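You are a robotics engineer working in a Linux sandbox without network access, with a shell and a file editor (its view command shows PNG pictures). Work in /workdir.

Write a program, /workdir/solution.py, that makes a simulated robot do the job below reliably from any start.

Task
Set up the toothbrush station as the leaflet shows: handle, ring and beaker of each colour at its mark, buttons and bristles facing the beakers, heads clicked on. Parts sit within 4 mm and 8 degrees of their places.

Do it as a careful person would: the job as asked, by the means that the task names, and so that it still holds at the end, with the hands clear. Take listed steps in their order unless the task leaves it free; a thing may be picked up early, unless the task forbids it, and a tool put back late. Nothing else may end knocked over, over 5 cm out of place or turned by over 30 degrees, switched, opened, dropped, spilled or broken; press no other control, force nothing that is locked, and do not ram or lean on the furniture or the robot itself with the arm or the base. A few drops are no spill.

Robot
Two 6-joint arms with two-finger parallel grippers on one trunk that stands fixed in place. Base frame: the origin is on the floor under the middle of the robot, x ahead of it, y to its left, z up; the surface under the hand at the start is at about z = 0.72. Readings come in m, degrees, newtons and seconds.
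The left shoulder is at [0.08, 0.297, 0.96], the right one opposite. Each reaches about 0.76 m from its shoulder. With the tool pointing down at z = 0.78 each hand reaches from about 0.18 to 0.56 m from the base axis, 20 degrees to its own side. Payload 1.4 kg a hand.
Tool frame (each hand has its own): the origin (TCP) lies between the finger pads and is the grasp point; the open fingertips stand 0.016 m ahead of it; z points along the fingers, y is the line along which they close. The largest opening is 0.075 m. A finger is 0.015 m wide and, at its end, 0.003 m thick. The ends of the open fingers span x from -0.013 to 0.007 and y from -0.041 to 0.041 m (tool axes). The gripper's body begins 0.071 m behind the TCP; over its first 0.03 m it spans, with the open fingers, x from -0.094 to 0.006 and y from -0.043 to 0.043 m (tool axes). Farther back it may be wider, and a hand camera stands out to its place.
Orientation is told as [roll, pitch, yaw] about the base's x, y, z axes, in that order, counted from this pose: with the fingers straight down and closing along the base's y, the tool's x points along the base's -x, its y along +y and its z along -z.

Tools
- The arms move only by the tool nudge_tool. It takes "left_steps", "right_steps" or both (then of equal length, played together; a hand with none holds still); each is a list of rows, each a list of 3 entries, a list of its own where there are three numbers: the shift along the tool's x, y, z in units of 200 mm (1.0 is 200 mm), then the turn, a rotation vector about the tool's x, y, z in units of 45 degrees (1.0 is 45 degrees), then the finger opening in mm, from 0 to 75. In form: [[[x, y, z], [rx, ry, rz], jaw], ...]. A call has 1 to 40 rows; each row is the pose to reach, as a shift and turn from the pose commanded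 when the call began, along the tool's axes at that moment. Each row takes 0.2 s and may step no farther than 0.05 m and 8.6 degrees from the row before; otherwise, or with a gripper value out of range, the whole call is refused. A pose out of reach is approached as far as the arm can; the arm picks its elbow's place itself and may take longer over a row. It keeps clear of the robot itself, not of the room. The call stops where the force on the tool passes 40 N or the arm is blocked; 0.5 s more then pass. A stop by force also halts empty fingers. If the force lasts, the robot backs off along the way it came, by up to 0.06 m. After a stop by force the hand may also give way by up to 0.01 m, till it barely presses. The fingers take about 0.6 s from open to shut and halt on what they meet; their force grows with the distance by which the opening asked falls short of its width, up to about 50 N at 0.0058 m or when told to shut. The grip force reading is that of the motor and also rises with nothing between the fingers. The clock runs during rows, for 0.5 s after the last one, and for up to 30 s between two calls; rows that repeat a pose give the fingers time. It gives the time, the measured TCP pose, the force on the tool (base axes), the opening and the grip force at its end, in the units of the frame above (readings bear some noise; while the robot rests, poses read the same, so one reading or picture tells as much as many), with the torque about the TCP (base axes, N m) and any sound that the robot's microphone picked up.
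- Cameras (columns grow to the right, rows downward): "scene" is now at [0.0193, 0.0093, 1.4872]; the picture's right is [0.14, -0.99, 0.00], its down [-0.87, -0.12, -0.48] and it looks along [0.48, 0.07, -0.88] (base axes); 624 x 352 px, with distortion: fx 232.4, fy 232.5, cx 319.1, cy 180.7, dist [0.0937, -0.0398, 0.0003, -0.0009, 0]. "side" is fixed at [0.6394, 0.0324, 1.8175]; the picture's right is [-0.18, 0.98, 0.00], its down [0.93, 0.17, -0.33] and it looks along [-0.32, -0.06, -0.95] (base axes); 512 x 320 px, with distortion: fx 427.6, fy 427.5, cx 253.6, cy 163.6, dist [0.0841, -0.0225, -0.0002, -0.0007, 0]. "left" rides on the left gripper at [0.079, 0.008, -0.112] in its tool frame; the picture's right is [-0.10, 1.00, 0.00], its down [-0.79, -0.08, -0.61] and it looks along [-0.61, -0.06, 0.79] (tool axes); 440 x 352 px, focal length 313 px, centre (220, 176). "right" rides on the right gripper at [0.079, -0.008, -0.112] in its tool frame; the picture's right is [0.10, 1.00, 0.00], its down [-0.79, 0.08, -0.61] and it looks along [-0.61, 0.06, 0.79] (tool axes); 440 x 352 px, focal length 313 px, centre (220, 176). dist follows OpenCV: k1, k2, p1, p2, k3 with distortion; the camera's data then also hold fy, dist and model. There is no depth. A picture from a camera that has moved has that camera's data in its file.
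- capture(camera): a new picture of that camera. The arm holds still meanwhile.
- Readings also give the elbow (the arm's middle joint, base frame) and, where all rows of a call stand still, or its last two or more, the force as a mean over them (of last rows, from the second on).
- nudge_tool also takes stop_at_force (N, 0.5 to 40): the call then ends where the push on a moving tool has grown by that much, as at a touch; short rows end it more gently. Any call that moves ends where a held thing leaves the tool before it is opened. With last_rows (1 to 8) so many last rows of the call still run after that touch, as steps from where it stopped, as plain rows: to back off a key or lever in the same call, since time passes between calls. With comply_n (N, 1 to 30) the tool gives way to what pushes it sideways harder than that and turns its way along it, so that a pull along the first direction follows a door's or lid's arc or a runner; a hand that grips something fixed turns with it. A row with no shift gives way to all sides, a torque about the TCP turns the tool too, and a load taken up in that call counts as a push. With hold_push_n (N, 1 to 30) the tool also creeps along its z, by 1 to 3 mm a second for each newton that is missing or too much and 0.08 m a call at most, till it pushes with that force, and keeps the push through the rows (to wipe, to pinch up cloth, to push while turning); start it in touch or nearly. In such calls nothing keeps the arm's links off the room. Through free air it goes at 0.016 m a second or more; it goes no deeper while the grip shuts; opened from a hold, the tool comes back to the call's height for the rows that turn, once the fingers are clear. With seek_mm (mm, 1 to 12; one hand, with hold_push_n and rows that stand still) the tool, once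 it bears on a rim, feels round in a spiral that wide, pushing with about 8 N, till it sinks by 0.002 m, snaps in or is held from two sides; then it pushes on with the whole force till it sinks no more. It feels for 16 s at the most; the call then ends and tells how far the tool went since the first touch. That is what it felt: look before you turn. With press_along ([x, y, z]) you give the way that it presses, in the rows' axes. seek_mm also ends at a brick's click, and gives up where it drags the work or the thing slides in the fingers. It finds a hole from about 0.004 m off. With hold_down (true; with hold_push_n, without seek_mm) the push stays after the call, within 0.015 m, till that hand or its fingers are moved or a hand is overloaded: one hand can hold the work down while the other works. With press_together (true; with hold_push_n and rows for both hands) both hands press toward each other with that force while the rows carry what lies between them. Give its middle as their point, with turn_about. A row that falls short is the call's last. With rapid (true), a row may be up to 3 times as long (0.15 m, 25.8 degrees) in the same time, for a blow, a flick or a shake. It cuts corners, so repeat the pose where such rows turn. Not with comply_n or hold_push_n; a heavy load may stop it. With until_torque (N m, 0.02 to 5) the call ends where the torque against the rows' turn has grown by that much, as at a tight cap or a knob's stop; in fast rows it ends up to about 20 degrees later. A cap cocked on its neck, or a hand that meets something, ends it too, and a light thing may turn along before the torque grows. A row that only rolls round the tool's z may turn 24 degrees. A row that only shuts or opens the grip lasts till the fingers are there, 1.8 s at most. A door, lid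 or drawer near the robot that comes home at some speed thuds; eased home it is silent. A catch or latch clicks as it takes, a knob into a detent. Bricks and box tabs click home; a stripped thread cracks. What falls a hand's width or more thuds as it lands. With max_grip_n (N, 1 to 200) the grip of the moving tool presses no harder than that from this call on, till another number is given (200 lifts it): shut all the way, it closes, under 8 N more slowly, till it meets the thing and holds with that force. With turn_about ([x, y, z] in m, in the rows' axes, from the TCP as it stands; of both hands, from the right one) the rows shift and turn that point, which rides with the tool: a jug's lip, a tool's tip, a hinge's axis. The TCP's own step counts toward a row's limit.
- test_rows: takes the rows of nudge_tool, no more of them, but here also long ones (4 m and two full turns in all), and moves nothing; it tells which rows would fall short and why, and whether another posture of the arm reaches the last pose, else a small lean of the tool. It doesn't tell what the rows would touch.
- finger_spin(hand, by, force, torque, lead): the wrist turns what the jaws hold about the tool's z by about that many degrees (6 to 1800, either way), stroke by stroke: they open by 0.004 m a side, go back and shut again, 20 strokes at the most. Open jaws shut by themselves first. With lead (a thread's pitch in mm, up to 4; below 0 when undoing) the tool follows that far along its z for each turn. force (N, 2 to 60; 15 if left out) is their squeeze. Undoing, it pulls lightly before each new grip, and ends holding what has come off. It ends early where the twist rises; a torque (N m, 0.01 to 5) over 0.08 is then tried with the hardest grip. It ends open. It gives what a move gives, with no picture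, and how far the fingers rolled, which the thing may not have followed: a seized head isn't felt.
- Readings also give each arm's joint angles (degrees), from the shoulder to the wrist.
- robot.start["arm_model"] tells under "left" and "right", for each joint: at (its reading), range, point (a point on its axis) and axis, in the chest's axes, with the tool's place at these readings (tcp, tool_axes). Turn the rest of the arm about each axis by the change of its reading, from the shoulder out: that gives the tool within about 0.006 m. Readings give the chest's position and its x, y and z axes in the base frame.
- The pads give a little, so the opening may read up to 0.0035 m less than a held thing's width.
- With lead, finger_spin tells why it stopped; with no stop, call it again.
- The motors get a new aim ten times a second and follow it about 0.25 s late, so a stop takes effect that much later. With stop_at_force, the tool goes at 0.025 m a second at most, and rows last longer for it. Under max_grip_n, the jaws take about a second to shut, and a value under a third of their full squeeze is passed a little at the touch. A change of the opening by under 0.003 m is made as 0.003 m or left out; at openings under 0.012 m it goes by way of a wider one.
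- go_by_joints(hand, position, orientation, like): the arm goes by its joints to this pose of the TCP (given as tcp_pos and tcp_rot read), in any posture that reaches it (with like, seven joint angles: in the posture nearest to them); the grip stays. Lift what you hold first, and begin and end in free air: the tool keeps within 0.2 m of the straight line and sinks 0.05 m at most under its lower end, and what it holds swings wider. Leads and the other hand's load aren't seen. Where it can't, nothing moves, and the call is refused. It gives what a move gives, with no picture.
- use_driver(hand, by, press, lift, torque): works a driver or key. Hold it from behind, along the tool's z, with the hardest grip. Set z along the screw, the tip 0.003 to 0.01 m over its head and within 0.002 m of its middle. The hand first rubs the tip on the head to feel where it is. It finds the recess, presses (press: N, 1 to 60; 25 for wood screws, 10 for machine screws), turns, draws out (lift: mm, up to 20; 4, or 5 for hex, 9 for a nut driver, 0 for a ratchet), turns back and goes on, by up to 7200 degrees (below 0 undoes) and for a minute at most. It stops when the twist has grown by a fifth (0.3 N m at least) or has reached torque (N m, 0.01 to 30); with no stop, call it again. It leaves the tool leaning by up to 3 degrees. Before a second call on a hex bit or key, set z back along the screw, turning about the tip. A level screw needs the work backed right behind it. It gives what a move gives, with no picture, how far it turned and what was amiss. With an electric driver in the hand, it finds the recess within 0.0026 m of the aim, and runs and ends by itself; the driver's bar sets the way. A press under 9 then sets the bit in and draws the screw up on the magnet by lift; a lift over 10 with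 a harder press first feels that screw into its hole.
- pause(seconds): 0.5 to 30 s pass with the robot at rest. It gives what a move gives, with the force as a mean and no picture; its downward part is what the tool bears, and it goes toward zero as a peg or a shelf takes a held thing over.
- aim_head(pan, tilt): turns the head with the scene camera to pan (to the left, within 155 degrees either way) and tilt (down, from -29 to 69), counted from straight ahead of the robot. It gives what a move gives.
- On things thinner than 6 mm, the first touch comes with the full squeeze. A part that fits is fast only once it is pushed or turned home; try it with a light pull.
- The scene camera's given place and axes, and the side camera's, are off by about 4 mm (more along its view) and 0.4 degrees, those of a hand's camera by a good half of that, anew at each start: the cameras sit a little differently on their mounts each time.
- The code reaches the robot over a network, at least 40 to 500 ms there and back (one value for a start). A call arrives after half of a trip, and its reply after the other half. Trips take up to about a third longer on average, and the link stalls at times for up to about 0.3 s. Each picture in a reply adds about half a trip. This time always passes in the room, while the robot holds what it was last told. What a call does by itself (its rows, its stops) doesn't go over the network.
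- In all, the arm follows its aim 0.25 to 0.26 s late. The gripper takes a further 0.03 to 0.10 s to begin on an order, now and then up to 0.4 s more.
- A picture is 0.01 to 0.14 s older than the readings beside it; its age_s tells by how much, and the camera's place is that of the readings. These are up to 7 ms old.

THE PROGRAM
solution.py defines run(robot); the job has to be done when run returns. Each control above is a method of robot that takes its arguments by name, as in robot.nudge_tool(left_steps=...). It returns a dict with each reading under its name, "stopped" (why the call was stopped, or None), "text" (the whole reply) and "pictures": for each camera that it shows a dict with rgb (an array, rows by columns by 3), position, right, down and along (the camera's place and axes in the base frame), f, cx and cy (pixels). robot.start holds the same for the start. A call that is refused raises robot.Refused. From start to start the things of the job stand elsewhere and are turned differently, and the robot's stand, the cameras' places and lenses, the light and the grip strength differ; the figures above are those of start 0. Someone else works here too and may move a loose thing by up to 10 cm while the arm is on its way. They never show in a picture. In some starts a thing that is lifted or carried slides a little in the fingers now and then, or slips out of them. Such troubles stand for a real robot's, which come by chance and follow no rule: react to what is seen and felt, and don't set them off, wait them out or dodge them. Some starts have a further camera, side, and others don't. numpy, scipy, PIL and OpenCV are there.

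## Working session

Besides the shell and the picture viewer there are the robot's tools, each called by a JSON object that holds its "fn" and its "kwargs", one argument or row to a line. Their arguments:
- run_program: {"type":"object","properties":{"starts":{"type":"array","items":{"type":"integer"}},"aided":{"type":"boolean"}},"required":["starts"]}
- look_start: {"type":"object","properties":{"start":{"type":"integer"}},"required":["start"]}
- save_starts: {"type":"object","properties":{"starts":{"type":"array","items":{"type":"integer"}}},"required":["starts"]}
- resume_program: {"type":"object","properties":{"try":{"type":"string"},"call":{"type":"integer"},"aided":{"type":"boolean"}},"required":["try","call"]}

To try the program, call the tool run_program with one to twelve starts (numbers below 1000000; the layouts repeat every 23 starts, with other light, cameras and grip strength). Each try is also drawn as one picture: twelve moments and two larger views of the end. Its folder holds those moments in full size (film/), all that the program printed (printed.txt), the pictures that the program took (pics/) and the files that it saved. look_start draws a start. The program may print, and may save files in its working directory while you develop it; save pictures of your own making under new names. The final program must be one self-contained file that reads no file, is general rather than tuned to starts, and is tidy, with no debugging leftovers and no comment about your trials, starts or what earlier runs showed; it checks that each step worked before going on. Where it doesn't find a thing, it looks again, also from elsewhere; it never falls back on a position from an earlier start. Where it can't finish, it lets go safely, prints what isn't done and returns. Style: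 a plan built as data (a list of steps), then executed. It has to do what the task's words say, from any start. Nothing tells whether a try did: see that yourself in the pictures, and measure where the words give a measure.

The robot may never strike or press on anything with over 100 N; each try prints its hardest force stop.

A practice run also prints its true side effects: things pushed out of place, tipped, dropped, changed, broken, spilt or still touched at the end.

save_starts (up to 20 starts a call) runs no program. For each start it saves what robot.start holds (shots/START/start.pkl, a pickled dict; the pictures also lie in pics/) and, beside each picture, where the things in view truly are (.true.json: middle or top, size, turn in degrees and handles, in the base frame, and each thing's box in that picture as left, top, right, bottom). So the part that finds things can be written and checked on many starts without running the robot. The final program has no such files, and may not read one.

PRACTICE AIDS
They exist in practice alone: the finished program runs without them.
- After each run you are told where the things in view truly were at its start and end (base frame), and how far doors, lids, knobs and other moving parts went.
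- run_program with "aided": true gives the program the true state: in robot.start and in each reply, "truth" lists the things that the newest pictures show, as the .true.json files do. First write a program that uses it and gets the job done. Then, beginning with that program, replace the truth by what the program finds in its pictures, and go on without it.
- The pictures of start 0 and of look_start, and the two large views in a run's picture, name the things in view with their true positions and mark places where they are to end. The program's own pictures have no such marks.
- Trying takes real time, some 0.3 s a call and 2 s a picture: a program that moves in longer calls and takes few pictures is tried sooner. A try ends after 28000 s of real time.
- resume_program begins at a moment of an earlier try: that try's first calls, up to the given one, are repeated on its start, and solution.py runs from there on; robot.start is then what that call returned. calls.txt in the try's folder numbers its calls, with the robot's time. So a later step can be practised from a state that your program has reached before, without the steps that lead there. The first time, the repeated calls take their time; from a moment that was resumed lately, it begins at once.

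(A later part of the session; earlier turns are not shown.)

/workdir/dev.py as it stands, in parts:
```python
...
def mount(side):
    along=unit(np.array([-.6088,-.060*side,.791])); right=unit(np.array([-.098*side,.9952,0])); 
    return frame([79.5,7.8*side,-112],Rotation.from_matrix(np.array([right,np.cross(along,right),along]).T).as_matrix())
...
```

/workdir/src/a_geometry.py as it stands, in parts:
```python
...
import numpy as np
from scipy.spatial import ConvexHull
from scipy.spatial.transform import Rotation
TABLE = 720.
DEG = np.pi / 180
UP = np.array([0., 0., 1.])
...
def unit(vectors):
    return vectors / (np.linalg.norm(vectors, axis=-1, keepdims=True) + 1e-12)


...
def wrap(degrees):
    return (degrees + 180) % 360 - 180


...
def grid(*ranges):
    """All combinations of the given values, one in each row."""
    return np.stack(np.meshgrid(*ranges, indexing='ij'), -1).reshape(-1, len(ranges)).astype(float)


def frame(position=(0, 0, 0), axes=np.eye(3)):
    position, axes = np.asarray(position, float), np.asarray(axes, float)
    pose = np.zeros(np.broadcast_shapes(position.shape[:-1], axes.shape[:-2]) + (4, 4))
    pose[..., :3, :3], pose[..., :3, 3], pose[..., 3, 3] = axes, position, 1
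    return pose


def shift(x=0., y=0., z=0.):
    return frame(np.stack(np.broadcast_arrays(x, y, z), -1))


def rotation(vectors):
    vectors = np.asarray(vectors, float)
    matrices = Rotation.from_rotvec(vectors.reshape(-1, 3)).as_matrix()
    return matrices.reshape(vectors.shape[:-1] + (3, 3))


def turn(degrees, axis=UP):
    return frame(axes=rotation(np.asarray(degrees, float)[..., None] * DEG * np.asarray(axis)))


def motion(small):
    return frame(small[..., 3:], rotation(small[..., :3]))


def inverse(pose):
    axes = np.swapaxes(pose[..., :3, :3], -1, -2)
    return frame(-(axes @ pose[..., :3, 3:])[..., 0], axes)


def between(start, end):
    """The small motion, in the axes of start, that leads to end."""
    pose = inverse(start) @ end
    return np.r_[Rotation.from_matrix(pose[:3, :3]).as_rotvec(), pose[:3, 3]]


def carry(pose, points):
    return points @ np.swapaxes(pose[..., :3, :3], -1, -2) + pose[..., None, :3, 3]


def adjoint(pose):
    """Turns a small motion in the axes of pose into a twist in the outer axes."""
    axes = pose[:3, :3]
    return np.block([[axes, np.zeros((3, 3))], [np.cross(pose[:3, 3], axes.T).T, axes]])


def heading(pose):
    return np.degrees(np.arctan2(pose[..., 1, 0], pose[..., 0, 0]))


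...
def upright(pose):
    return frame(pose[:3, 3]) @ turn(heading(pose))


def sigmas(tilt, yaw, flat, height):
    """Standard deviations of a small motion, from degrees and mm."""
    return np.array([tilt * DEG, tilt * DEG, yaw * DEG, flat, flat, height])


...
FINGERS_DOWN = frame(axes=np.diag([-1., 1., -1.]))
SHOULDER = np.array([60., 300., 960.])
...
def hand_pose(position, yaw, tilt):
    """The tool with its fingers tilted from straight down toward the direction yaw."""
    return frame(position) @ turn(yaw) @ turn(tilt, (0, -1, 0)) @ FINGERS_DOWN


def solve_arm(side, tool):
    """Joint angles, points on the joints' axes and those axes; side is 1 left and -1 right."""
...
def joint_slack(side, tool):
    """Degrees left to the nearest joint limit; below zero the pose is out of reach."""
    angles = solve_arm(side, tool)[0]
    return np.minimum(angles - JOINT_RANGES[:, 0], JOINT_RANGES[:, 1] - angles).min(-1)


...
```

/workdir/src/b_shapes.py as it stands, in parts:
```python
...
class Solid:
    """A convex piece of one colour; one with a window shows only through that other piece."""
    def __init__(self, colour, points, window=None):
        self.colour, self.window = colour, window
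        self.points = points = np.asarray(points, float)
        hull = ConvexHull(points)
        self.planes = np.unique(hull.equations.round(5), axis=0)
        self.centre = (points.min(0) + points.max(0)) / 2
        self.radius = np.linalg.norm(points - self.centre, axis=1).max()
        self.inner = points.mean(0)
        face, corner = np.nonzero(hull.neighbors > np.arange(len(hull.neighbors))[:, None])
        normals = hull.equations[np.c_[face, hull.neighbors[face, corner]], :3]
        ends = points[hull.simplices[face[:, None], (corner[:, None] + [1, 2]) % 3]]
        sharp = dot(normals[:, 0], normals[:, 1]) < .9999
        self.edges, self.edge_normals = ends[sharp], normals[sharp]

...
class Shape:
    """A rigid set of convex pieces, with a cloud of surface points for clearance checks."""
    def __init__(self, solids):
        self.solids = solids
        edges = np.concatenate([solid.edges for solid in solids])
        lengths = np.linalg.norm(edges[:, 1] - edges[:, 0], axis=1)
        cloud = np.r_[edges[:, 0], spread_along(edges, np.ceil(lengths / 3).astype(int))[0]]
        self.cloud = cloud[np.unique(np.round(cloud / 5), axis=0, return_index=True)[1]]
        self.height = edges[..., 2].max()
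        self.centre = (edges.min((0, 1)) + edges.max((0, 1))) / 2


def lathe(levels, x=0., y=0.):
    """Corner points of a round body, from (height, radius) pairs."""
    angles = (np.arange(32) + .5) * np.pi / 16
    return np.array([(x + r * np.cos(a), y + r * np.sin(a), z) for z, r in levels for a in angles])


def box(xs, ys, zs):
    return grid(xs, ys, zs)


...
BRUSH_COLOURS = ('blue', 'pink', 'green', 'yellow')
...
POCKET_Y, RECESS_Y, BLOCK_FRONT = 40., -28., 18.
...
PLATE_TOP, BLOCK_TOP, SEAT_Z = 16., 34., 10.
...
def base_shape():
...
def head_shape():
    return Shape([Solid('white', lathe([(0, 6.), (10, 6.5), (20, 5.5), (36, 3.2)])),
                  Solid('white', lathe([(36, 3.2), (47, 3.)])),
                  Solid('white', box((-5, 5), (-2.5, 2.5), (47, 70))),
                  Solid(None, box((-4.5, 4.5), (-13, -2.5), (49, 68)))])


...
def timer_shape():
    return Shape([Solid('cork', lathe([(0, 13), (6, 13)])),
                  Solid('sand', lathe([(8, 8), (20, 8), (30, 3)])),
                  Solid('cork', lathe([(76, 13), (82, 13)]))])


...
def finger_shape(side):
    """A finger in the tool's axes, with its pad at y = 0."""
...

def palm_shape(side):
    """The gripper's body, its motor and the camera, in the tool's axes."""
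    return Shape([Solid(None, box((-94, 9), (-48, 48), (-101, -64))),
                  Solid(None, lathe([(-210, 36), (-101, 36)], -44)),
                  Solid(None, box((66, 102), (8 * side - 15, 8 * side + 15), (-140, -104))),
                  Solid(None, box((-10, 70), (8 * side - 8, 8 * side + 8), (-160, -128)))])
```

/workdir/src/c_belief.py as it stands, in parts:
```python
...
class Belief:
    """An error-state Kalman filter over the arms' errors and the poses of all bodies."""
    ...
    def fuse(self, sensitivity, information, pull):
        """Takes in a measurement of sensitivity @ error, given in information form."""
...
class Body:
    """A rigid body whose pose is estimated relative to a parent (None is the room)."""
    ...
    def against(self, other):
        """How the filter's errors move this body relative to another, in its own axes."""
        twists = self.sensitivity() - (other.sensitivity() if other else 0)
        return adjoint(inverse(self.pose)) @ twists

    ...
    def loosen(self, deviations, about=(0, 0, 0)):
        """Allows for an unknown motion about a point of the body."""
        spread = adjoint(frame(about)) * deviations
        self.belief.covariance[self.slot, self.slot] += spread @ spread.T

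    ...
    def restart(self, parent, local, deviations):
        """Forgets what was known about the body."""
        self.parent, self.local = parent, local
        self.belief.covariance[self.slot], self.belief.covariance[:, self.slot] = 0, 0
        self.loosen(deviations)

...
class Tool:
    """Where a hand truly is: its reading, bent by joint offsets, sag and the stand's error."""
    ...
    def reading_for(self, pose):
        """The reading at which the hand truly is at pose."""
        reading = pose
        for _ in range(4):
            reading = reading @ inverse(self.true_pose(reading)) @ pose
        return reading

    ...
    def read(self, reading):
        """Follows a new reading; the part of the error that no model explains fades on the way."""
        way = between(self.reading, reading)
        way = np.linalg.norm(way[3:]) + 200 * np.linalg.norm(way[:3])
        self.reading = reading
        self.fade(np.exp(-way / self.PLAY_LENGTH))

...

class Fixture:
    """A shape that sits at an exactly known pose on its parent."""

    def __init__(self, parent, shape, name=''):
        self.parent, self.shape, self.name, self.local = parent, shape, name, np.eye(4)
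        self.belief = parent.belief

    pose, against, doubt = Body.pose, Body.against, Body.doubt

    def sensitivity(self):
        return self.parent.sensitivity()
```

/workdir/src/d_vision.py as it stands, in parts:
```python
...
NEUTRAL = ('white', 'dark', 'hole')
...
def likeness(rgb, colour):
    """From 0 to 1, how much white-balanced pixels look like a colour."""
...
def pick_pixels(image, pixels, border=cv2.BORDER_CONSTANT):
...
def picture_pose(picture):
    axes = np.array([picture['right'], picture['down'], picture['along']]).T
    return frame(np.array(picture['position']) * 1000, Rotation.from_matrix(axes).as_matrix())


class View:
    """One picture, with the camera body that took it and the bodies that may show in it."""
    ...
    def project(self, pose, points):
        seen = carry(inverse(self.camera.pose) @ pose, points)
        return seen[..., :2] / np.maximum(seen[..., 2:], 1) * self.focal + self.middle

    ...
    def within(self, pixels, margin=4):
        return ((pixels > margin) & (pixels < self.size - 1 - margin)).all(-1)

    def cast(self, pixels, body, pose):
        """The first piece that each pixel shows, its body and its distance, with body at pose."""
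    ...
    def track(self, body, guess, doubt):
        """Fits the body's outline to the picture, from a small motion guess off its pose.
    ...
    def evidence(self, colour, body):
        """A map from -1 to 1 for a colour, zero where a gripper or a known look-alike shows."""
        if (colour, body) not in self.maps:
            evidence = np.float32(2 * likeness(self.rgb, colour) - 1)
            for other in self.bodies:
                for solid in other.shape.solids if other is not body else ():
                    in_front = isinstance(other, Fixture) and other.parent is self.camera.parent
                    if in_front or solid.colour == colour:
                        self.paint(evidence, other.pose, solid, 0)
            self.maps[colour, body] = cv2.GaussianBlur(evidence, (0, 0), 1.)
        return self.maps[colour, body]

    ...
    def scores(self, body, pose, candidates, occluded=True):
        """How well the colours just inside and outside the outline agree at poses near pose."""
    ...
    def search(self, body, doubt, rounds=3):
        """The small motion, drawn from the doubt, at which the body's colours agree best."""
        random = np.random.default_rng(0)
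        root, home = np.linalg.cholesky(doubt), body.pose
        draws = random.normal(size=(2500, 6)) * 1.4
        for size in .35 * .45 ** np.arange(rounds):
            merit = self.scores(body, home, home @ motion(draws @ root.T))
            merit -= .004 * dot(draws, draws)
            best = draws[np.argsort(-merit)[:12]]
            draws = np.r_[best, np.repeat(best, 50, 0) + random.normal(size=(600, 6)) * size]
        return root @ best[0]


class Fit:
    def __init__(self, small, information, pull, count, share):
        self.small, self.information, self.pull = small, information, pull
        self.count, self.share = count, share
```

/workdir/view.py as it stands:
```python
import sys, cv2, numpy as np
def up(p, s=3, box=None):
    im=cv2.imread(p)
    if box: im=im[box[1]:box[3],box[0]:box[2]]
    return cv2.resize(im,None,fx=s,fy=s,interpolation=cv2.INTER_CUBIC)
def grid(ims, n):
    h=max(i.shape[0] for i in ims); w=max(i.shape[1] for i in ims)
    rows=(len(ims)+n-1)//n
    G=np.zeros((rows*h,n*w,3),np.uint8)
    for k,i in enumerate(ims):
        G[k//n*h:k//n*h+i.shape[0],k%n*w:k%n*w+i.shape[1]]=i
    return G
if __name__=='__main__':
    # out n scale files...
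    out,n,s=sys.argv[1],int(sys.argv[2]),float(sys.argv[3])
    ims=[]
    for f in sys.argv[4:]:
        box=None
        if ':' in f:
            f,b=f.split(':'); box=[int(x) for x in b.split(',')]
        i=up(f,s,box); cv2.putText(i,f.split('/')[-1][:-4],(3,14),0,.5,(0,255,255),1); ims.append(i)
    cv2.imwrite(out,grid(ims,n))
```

```bash
cd /workdir; python - <<'E'
s=open('src/b_shapes.py').read()
i=s.index('def palm_shape')
s=s[:i]+'''def camera_mount(side):
    along, right = unit(np.array([-.6088, -.060 * side, .791])), np.array([-.098 * side, .9952, 0])
    down = unit(np.cross(along, right))
    return frame((79.5, 7.8 * side, -112), np.c_[np.cross(down, along), down, along])


def palm_shape(side):
    """The gripper's body, its motor, the camera and its stalk, in the tool's axes."""
    camera = carry(camera_mount(side), box((-15, 15), (-15, 15), (-28, -.5)))
    stalk = np.r_[box((70, 85), (-12, 12), (-145, -125)), box((-15,), (-12, 12), (-150, -130))]
    return Shape([Solid(None, box((-94, 9), (-48, 48), (-101, -64))),
                  Solid(None, lathe([(-200, 34), (-101, 34)], -44)),
                  Solid(None, camera), Solid(None, stalk)])


def rack_shape():
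    return Shape([Solid(None, box((-31, 31), (-19, 19), (0, 20)))])


'''
s=s.replace('''        self.centre = (edges.min((0, 1)) + edges.max((0, 1))) / 2
''','''        self.centre = (edges.min((0, 1)) + edges.max((0, 1))) / 2
        self.corners = np.concatenate([solid.points for solid in solids])
''').replace('''        self.centre = (points.min(0) + points.max(0)) / 2
''','''        self.low, self.high = points.min(0), points.max(0)
        self.centre = (self.low + self.high) / 2
''')
open('src/b_shapes.py','w').write(s)
s=open('src/d_vision.py').read()
s=s.replace('''class Fit:''','''    def sightings(self, body, poses, most):
        """The best few of many poses, apart from each other, by a quick test of the colours."""
        keys = [solid for solid in body.shape.solids if solid.colour not in (*NEUTRAL, None, 'cork')]
        keys = keys or [solid for solid in body.shape.solids if solid.colour][:2]
        merit = np.zeros(len(poses))
        weights = np.array([solid.radius ** 2 for solid in keys])
        for solid, weight in zip(keys, weights / weights.sum()):
            size, evidence = solid.high - solid.low, self.evidence(solid.colour, body)
            spine = carry(poses, solid.centre + np.outer([-.35, 0, .35], size * UP))
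            aside = unit(np.cross(spine - self.camera.pose[:3, 3], poses[:, None, :3, 2]))
            middle, left, right = (
                pick_pixels(evidence, self.project(np.eye(4), spine + k * aside * (size[0] * .6 + 3)))
                for k in (0, -1, 1))
            merit += weight * (np.minimum(middle, middle * .5 - (left + right) / 4)).mean(1)
        found = []
        while len(found) < most and merit.max() > .12:
            found.append(poses[merit.argmax()])
            apart = np.linalg.norm(poses[:, :3] - found[-1][:3], axis=1) @ [40, 40, 40, 1]
            merit[apart < 28] = -1
        return found

    def white_of(self, base):
        """The colour of the base's bare top, or None where too little of it shows."""
        points = grid(np.linspace(-140, 140, 29), (-57, 6, 57), (PLATE_TOP,))
        points[points[:, 1] > BLOCK_FRONT, 2] = BLOCK_TOP
        pixels = self.project(base.pose, points)
        pixels = pixels[self.within(pixels)]
        bare = [owner is base and piece.colour == 'white'
                for piece, owner, _ in zip(*self.cast(pixels, base, base.pose))]
        return np.median(pick_pixels(self.rgb, pixels[bare]), 0) if sum(bare) > 12 else None


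class Fit:''').replace("return root @ best[0]\n\n\n","return root @ best[0]\n\n")
open('src/d_vision.py','w').write(s)
E
cat > src/e_arm.py <<'E'
# ---------------------------------------------------------------------------- arms

OPEN = 75.
JOINT_FRICTION = np.array([.2, .3, -.28, .18, .24, .22]) * DEG
DITHER = (2.5, -2.2, 1.9, -1.6, 1.3, -1., .7, -.4, 0., 0.)
LINK_RADIUS = 42.


class Trouble(Exception):
    """Something did not go as planned."""


def line(start, end, pace):
    """Poses after start up to end, pace mm apart at the most."""
    way = between(start, end)
    count = int(max(np.linalg.norm(way[3:]) / pace, np.linalg.norm(way[:3]) / (pace * .2 * DEG))) + 1
    return list(start @ motion(np.outer(np.arange(1, count + 1) / count, way)))


def link_points(side, tool):
    """Points along the upper arm, the forearm and the wrist."""
    joints = solve_arm(side, tool)[1]
    shares = np.linspace(0, 1, 7)[:, None]
    return np.concatenate([joints[..., k:k + 1, :] * (1 - shares) + joints[..., k + 1:k + 2, :] * shares
                           for k in (1, 2, 3)], -2)


class Arm:
    """One arm with its gripper and camera. Poses given to it are true poses in the room."""

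    def __init__(self, cell, name):
        self.cell, self.name, self.side = cell, name, 1 if name == 'left' else -1
        self.mount, start = camera_mount(self.side), cell.robot.start
        self.bias = np.zeros(3)
        self.command = self.reading_in(start)
        self.tool = Tool(cell.belief, self.side, self.command)
        self.camera = Body(cell.belief, self.tool, self.mount, sigmas(.25, .25, 1.4, 3.))
        self.fingers = [Fixture(self.tool, finger_shape(side), 'finger') for side in (1, -1)]
        self.palm = Fixture(self.tool, palm_shape(self.side), 'palm')
        self.white, self.balanced = np.array([205., 202., 195.]), False
        self.trim, self.jaw, self.held = np.zeros(6), OPEN, None
        self.take(start)

    @property
    def pose(self):
        return self.tool.pose

    @property
    def other(self):
        return self.cell.arms[self.cell.arms[0] is self]

    def reading_in(self, reply):
        axes = Rotation.from_euler('xyz', reply[f'{self.name}_tcp_rot'], degrees=True).as_matrix()
        return frame(np.array(reply[f'{self.name}_tcp_pos']) * 1000 + self.bias, axes) @ FINGERS_DOWN

    def take(self, reply):
        self.tool.read(self.reading_in(reply))
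        self.width = reply[f'{self.name}_width'] * 1000
        self.force = np.array(reply[f'{self.name}_contact_force'])
        for finger, side in zip(self.fingers, (1, -1)):
            finger.local = shift(0, side * self.width / 2)

    def capture(self):
        picture = self.cell.robot.capture(camera=self.name)['pictures'][self.name]
        reading = picture_pose(picture) @ inverse(self.mount)
        self.bias += .3 * np.clip(reading[:3, 3] - self.tool.reading[:3, 3], -1, 1)
        self.tool.read(reading)
        return View(picture, self.camera, self.white, self.cell.bodies())

    # -- moving

    def follow(self, commands, jaw=None, **options):
        """Runs through commanded poses, one row each; gives the reply of the last call."""
        self.jaw = self.jaw if jaw is None else float(np.clip(jaw, 0, OPEN))
        for first in range(0, len(commands), 40):
            ways = [between(self.command, pose) for pose in commands[first:first + 40]]
            rows = [[(way[3:] / 200).tolist(), (way[:3] / DEG / 45).tolist(), self.jaw] for way in ways]
            reply = self.cell.call('nudge_tool', **{f'{self.name}_steps': rows}, **options)
            self.command = commands[first + len(rows) - 1]
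            if reply['stopped']:
                self.command = self.tool.reading @ motion(self.trim)
                break
        return reply

    def command_for(self, pose):
        return self.tool.reading_for(pose) @ motion(self.trim)

    def move(self, *poses, pace=10., jaw=None, **options):
        """Goes along straight lines through the poses, coming to rest at each."""
        commands = [self.command]
        for pose in poses:
            legs = line(commands[-1], self.command_for(pose), pace)
            ease = line(([commands[-1]] + legs)[-2], legs[-1], pace / 2.5)
            commands += legs[:-1] + ease + [legs[-1]]
        return self.follow(commands[1:], jaw, **options)

    def shaken(self, command, sizes):
        """The command with all joints turned by so many times their friction's dead band."""
        _, points, axes = solve_arm(self.side, command)
        angles = np.outer(sizes, JOINT_FRICTION)
        joints = frame(points, rotation(axes * angles[..., None])) @ frame(-points)
        for joint in reversed(range(6)):
            command = joints[:, joint] @ command
        return list(command)

    def settle(self, pose, tolerance=1., tries=2):
        """Comes to rest at a nearby pose; a fading dither takes the joints' friction out."""
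        for _ in range(tries):
            command = self.command_for(pose)
            self.follow(line(self.command, command, 8) + self.shaken(command, DITHER))
            miss = between(self.pose, pose)
            self.trim += miss * np.clip(np.linalg.norm(miss[3:]) / 2, .5, .9)
            if np.linalg.norm(miss[3:]) < tolerance:
                break

    def set_jaw(self, jaw, **options):
        self.follow([self.command], jaw, **options)

    # -- keeping clear

    def clearance(self, poses, jaw, ignore=(), load=None):
        """For each pose, the gap between the hand (with a load: shape, pose in the hand) and the room."""
        shapes = [(self.palm.shape, np.eye(4))] + [(finger.shape, shift(0, side * jaw / 2))
                                                   for finger, side in zip(self.fingers, (1, -1))]
        shapes += [load] if load else []
        own = (self.palm, *self.fingers, self.held, *ignore)
        cloud = np.concatenate([carry(body.pose, body.shape.cloud)
                                for body in self.cell.bodies() if body not in own])
        links, other_links = link_points(self.side, poses), link_points(-self.side, self.other.pose)
        other_hand = carry(self.other.pose, self.other.palm.shape.cloud[::12])
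        gaps = np.minimum.reduce([
            cdist(links.reshape(-1, 3), points).reshape(len(poses), -1).min(1) - radius
            for points, radius in ((other_links, 2 * LINK_RADIUS + 15), (other_hand, LINK_RADIUS + 15))])
        gaps = np.minimum(gaps, 60.)
        for shape, local in shapes:
            placed = poses @ local
            gaps = np.minimum(gaps, carry(placed, shape.corners)[..., 2].min(1) - self.cell.floor)
            for k, back in enumerate(inverse(placed)):
                points, joints = carry(back, cloud), carry(back, other_links)
                points = points[((points > shape.low - gaps[k]) & (points < shape.high + gaps[k])).all(1)]
                for solid in shape.solids:
                    gaps[k] = min(gaps[k], solid.distance(points).min(initial=np.inf),
                                  solid.distance(joints).min() - LINK_RADIUS - 15)
        return gaps

    def slack(self, poses):
        return joint_slack(self.side, self.tool.reading_for(poses))

    def route(self, goal, jaw):
        """The poses to pass on the clearest way to the goal, and by how much it lacks room."""
        start, load = self.pose, (self.held.shape, self.held.local) if self.held else None
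        end_gaps = self.clearance(np.array([start, goal]), jaw, load=load)
        inward = unit((SHOULDER * [1, self.side, 0] - goal[:3, 3] - start[:3, 3] +
                       SHOULDER * [1, self.side, 0]) * [1, 1, 0])
        best = None, np.inf
        for height, pull in itertools.product((0, 850, 890, 930, 970, 1010, 1060), (0, 60)):
            raised = [frame(inward * pull + UP * max(0, height - pose[2, 3])) @ pose
                      for pose in (start, goal)]
            stops = [pose for pose, end in zip(raised, (start, goal)) if not np.allclose(pose, end)]
            stops.append(goal)
            poses = np.array([pose for a, b in zip([start] + stops, stops) for pose in line(a, b, 16)])
            if self.slack(poses)[1:].min(initial=9) < min(0, self.slack(start)):
                continue
            wanted = np.minimum.reduce([
                np.minimum(gap + .2 * np.linalg.norm(poses[:, :3, 3] - end[:3, 3], axis=1) - 3, 25)
                for gap, end in zip(end_gaps, (start, goal))])
            lack = (wanted - self.clearance(poses, jaw, load=load)).max()
            if lack < best[1]:
                best = stops, lack
            if lack <= 0:
                break
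        return best

    def travel(self, goal, jaw=None):
        """Goes to a pose in free air, around everything that is known."""
        widest = self.width if self.held else max(self.width, self.jaw if jaw is None else jaw)
        stops, lack = self.route(goal, widest)
        if lack > 8:
            self.other.park()
            stops, lack = self.route(goal, widest)
        if lack > 15:
            raise Trouble(f'the {self.name} hand has no clear way')
        self.move(*stops, pace=22 if self.held else 32, jaw=jaw)
        if np.linalg.norm(between(self.pose, goal)[3:]) > 20:
            self.command = self.tool.reading
            raise Trouble(f'the {self.name} hand fell short of its goal')

    def park(self):
        goal = hand_pose((330, 400 * self.side, 1030), 10 * self.side, 25)
        if self.held:
            goal = frame(goal[:3, 3], self.pose[:3, :3])
        if np.linalg.norm(self.pose[:3, 3] - goal[:3, 3]) > 30:
            self.move(*(self.route(goal, self.width)[0] or [goal]), pace=32)

    def viewpoints(self, target, distances, bearings, elevations, dip=12.):
        """Hand poses whose camera has the target dip degrees off its axis, clear of the fingers."""
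        distance, bearing, elevation = grid(distances, bearings, elevations).T
        poses = hand_pose((0, 0, 0), bearing, 52.4 - elevation + dip)
        sight = (turn(bearing) @ turn(elevation, (0, 1, 0)))[:, :3, 0]
        poses[:, :3, 3] = target - distance[:, None] * sight - poses[:, :3, :3] @ self.mount[:3, 3]
        return poses[self.slack(poses) > 6]


E
cat > src/f_cell.py <<'E'
# ---------------------------------------------------------------------------- the work cell

SEARCH_X, SEARCH_Y = (180, 720), (-620, 620)
MAP_CELL = 5.
STANDING = sigmas(.7, 25, 10, 2.5)


class Part(Body):
    """A part of the station; it is known once it has been found in a picture."""

    def __init__(self, cell, kind, colour, shape):
        name = f'{colour} {kind}'.strip()
        super().__init__(cell.belief, None, np.eye(4), STANDING, shape, name)
        self.kind, self.colour = kind, colour
        self.known, self.placed, self.rack = False, False, None
        self.has_front = kind in ('base', 'handle', 'head')


class Cell:
    """The robot and what it knows of the table."""

    def __init__(self, robot):
        self.robot, self.belief, self.floor = robot, Belief(), TABLE + 5
        self.arms = [Arm(self, 'left'), Arm(self, 'right')]
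        self.base = Part(self, 'base', '', base_shape())
        self.parts = [Part(self, kind, colour, shape(colour)) for kind, colours, shape in (
            ('handle', BRUSH_COLOURS, handle_shape), ('ring', BRUSH_COLOURS, ring_shape),
            ('head', BRUSH_COLOURS, lambda _: head_shape()),
            ('dispenser', ('mint', 'orange'), dispenser_shape),
            ('timer', ('sand',), lambda _: timer_shape()),
            ('beaker', BRUSH_COLOURS, beaker_shape)) for colour in colours]
        self.racks = []
        self.map_axes = [np.arange(*span, MAP_CELL) for span in (SEARCH_X, SEARCH_Y)]
        self.bare = np.zeros([len(axis) for axis in self.map_axes], bool)

    def part(self, kind, colour):
        return next(part for part in self.parts if (part.kind, part.colour) == (kind, colour))

    def bodies(self):
        grippers = [body for arm in self.arms for body in (arm.palm, *arm.fingers)]
        return [part for part in (self.base, *self.parts) if part.known] + self.racks + grippers

    def call(self, control, **arguments):
        reply = getattr(self.robot, control)(**arguments)
        for arm in self.arms:
            arm.take(reply)
        return reply

    # -- looking

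    def fit(self, view, body, extra):
        doubt = body.doubt(view.camera) + extra
        distance = np.linalg.norm(body.pose[:3, 3] - view.camera.pose[:3, 3])
        wide = np.sqrt(np.trace(doubt[3:, 3:])) * view.focal / distance > 2.5
        fit = view.track(body, view.search(body, doubt) if wide else np.zeros(6), doubt)
        fit.surprise = fit.small @ np.linalg.solve(doubt, fit.small)
        return fit

    def observe(self, view, body, moved=None):
        """Measures a body in a picture: True if seen, False if missing, None if out of sight.

        moved holds the deviations and the pivot of a motion that may have happened unnoticed.
        """
        fit = self.fit(view, body, np.diag(sigmas(.3, .3, .4, .4) ** 2))
        if moved and (fit.share < .85 or fit.surprise > 12):
            spread = adjoint(frame(moved[1])) * moved[0]
            loose = self.fit(view, body, spread @ spread.T)
            if loose.count >= 12 and loose.share > .6 and (
                    loose.share > fit.share + .1 or fit.surprise > 20 and loose.share > fit.share - .03):
                body.loosen(*moved)
                fit = loose
        if fit.count < 12:
            return None
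        if fit.share < .5 or fit.surprise > 40:
            return False
        self.belief.fuse(body.against(view.camera), fit.information, fit.pull)
        return True

    def leeway(self, part):
        """The deviations and the pivot of what may happen to a part between two looks."""
        if isinstance(part.parent, Tool):
            return sigmas(5, 4, 3, 5), inverse(part.local)[:3, 3]
        if part is self.base:
            return sigmas(.1, 4, 8, .2), (0, 0, 0)
        return (sigmas(1.5, 4, 1, 3) if part.placed else sigmas(1, 12, 6, 2)), (0, 0, 0)

    def look(self, arm, *parts):
        """Takes a picture and measures the base and the parts; tells for each if it was seen."""
        view = arm.capture()
        seen = {}
        for part in dict.fromkeys((self.base, *parts)):
            if part.known:
                seen[part] = self.observe(view, part, self.leeway(part))
        if seen.get(self.base) and not arm.balanced:
            white = view.white_of(self.base)
            if white is not None:
                arm.white, arm.balanced = arm.white * white, True
        self.view = view
        return seen

    def detect(self, view, part, stances):
        """Searches a whole picture for a part in the given stances (poses at the origin)."""
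        places = frame(np.c_[grid(*[axis[::1 + (part is self.base)] for axis in self.map_axes]),
                             np.zeros(self.bare[::1 + (part is self.base), ::1 + (part is self.base)].size)])
        places = places[view.within(view.project(shift(z=TABLE + part.shape.centre[2]),
                                                 places[:, :3, 3]), 0)]
        poses = (places[:, None] @ stances).reshape(-1, 4, 4)
        deviations = sigmas(.1, 6, 8, .5) if part is self.base else STANDING
        best = 0, None
        for pose in view.sightings(part, poses, 4) if len(poses) else ():
            part.restart(None, pose, deviations)
            fit = self.fit(view, part, 0)
            pose = pose @ motion(fit.small)
            agreement = view.scores(part, pose, pose[None])[0]
            if fit.count >= 12 and fit.share > .6 and agreement > .4 and fit.share + agreement > best[0]:
                best = fit.share + agreement, pose
        if best[0]:
            part.restart(None, best[1], deviations)
            part.known = bool(self.observe(view, part))
            view.bodies, view.maps = self.bodies(), {}
        return part.known

    def chart(self, view, margin):
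        """Notes where the picture shows bare table."""
        size = 2 * margin + 1
        wood = cv2.erode(np.uint8(likeness(view.rgb, 'wood') > .4), np.ones((size, size), np.uint8))
        points = grid(*self.map_axes, (TABLE,))
        ahead = carry(inverse(view.camera.pose), points)[:, 2] > 50
        shown = pick_pixels(np.float32(wood), view.project(np.eye(4), points)) > .9
        self.bare |= (shown & ahead).reshape(self.bare.shape)

    # -- the first survey

    def overview(self):
        """Finds the base roughly with the head's camera, and charts the table."""
        picture = self.robot.capture(camera='scene')['pictures']['scene']
        eye = Fixture(None, None, 'head')
        eye.local = picture_pose(picture)
        view = View(picture, eye, np.array([205., 202., 195.]), [])
        poses = frame(grid(self.map_axes[0][::2], np.arange(-300, 300, 10), (TABLE,)))
        poses = (poses[:, None] @ turn(np.arange(0, 360, 8))).reshape(-1, 4, 4)
        for pose in view.sightings(self.base, poses, 1):
            self.base.restart(None, pose, sigmas(.1, 5, 8, .5))
            pose = pose @ motion(view.search(self.base, self.base.doubt(None)))
            self.base.restart(None, upright(pose), sigmas(.1, 3, 7, .5))
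            self.base.known = True
            white = view.white_of(self.base)
            view.rgb /= np.float32(1 if white is None else white)
            self.chart(view, 1)
        return view


E
sed -i 's/^from scipy.spatial import ConvexHull$/from scipy.spatial import ConvexHull\nfrom scipy.spatial.distance import cdist/' src/a_geometry.py
python - <<'E'
s=open('/workdir/src/b_shapes.py').read()
s=s.replace('''        self.height = edges[..., 2].max()
        self.centre = (edges.min((0, 1)) + edges.max((0, 1))) / 2
        self.corners = np.concatenate([solid.points for solid in solids])
''','''        self.corners = np.concatenate([solid.points for solid in solids])
        self.low, self.high = self.corners.min(0), self.corners.max(0)
        self.centre = (self.low + self.high) / 2
''')
open('/workdir/src/b_shapes.py','w').write(s)
s=open('/workdir/src/c_belief.py').read()
i=s.index('class Fixture')
s=s[:i]+'''class Fixture(Body):
    """A body that sits at an exactly known pose on its parent."""

    def __init__(self, belief, parent, local, shape=None, name=''):
        self.belief, self.parent, self.local, self.shape, self.name = (belief, parent, local,
                                                                       shape, name)

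    def sensitivity(self):
        return self.parent.sensitivity() if self.parent else np.zeros((6, len(self.belief.error)))


'''
open('/workdir/src/c_belief.py','w').write(s)
s=open('/workdir/src/e_arm.py').read()
s=s.replace("[Fixture(self.tool, finger_shape(side), 'finger') for side in (1, -1)]","[Fixture(cell.belief, self.tool, np.eye(4), finger_shape(side), 'finger')\n                        for side in (1, -1)]").replace("Fixture(self.tool, palm_shape(self.side), 'palm')","Fixture(cell.belief, self.tool, np.eye(4), palm_shape(self.side), 'palm')")
open('/workdir/src/e_arm.py','w').write(s)
s=open('/workdir/src/f_cell.py').read()
s=s.replace("""        eye = Fixture(None, None, 'head')
        eye.local = picture_pose(picture)
""","""        eye = Fixture(self.belief, None, picture_pose(picture))
""")
open('/workdir/src/f_cell.py','w').write(s)
s=open('/workdir/src/d_vision.py').read()
s=s.replace("in_front = isinstance(other, Fixture) and other.parent is self.camera.parent","in_front = isinstance(other, Fixture) and other.parent is self.camera.parent is not None")
open('/workdir/src/d_vision.py','w').write(s)
E
cat > t4.py <<'E'
import pickle,glob,json,time
exec(''.join(open(f).read() for f in sorted(glob.glob('/workdir/src/[a-f]_*.py'))))
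from view import grid as tiles
np.set_printoptions(precision=2,suppress=True,linewidth=190)
ims=[]
for s in range(23):
    class R:
        start=pickle.load(open(f'shots/{s}/start.pkl','rb'))
        def capture(self,camera): return self.start
    T={t['name']:t for c in('scene','side','left','right') for t in json.load(open(f'shots/{s}/pics/000_{c}.true.json'))['things']}['toothbrush station base']
    c=Cell(R()); t=time.time(); v=c.overview()
    out=[s,c.base.known,c.base.pose[:2,3]-np.array(T['centre'][:2])*1e3,round(wrap(heading(c.base.pose)-T['yaw']),1),round(time.time()-t,1)]
    for a in c.arms:
        w=a.capture(); out.append([(round(f.share,2),f.count) for f in [c.fit(w,f,np.diag(sigmas(.3,.3,.4,.4)**2)) for f in a.fingers]])
    print(*out); ims.append(cv2.cvtColor(np.uint8(c.bare[::-1,::-1])*255,cv2.COLOR_GRAY2BGR))
cv2.imwrite('v/a.png',tiles([np.pad(i,((1,1),(1,1),(0,0)),constant_values=128) for i in ims],4))
E
python t4.py | sed 's/np.float64//g'
```

```text
0 True [3.06 7.14] 0.1 1.2 [((0.96), 99), ((0.98), 97)] [((0.97), 96), ((0.97), 97)]
1 True [-1.49 -2.15] -0.2 1.1 [((0.93), 98), ((0.98), 97)] [((0.91), 96), ((0.85), 100)]
2 True [-0.52  1.9 ] 0.4 1.1 [((0.98), 100), ((0.96), 99)] [((0.98), 96), ((0.99), 98)]
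3 True [-4.37  5.47] -0.1 1.1 [((0.91), 100), ((0.95), 102)] [((0.97), 97), ((0.99), 99)]
4 True [15.09 -3.04] -0.1 1.1 [((0.84), 98), ((0.98), 96)] [((0.99), 96), ((0.97), 95)]
5 False [-541.  -42.] 87.0 1.1 [((0.9), 101), ((0.96), 95)] [((0.95), 98), ((0.96), 98)]
6 False [-483.   61.] -75.0 1.0 [((0.85), 100), ((0.94), 97)] [((0.96), 96), ((0.97), 97)]
7 False [-522.  -10.] -94.0 1.0 [((0.94), 97), ((0.95), 97)] [((0.97), 98), ((0.96), 98)]
8 False [-514. -111.] 91.0 1.0 [((0.96), 98), ((0.97), 97)] [((0.96), 96), ((0.99), 95)]
9 False [-505. -104.] 100.0 1.0 [((0.97), 99), ((1.0), 97)] [((0.99), 96), ((0.96), 98)]
10 True [ 7.23 -0.58] 0.5 1.1 [((0.97), 98), ((0.97), 94)] [((0.98), 97), ((0.96), 98)]
11 True [-12.25  -5.71] 0.4 1.1 [((0.98), 98), ((0.96), 98)] [((0.99), 96), ((0.99), 100)]
12 False [-545.  -96.] 103.0 1.0 [((0.96), 98), ((0.99), 98)] [((0.97), 96), ((0.94), 96)]
13 False [-549.    4.] 91.0 1.0 [((0.95), 100), ((0.97), 98)] [((0.97), 96), ((0.97), 99)]
14 True [2.59 3.18] 1.0 1.1 [((0.99), 101), ((0.99), 96)] [((0.98), 98), ((0.99), 99)]
15 True [-8.48  2.31] 0.5 1.0 [((0.96), 97), ((0.98), 96)] [((0.93), 98), ((0.97), 98)]
16 True [0.99 1.8 ] 1.7 1.0 [((0.99), 98), ((0.98), 96)] [((0.95), 97), ((0.95), 98)]
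17 False [-516.   24.] -4.0 1.0 [((0.92), 98), ((0.98), 96)] [((0.96), 96), ((0.97), 98)]
18 True [ 9.35 -4.82] 0.3 1.1 [((0.98), 102), ((0.97), 95)] [((0.99), 96), ((0.96), 98)]
19 True [-7.11 -1.52] -0.3 1.0 [((0.98), 97), ((0.97), 97)] [((0.97), 97), ((0.95), 97)]
20 True [-2.07 -3.22] 0.7 1.1 [((0.98), 98), ((0.98), 96)] [((0.88), 96), ((0.92), 98)]
21 True [-15.52   0.28] 2.1 1.1 [((0.98), 97), ((0.99), 96)] [((0.99), 97), ((0.95), 95)]
22 True [ 1.85 -1.41] 0.4 1.1 [((0.96), 99), ((0.95), 99)] [((0.98), 100), ((0.97), 100)]
```

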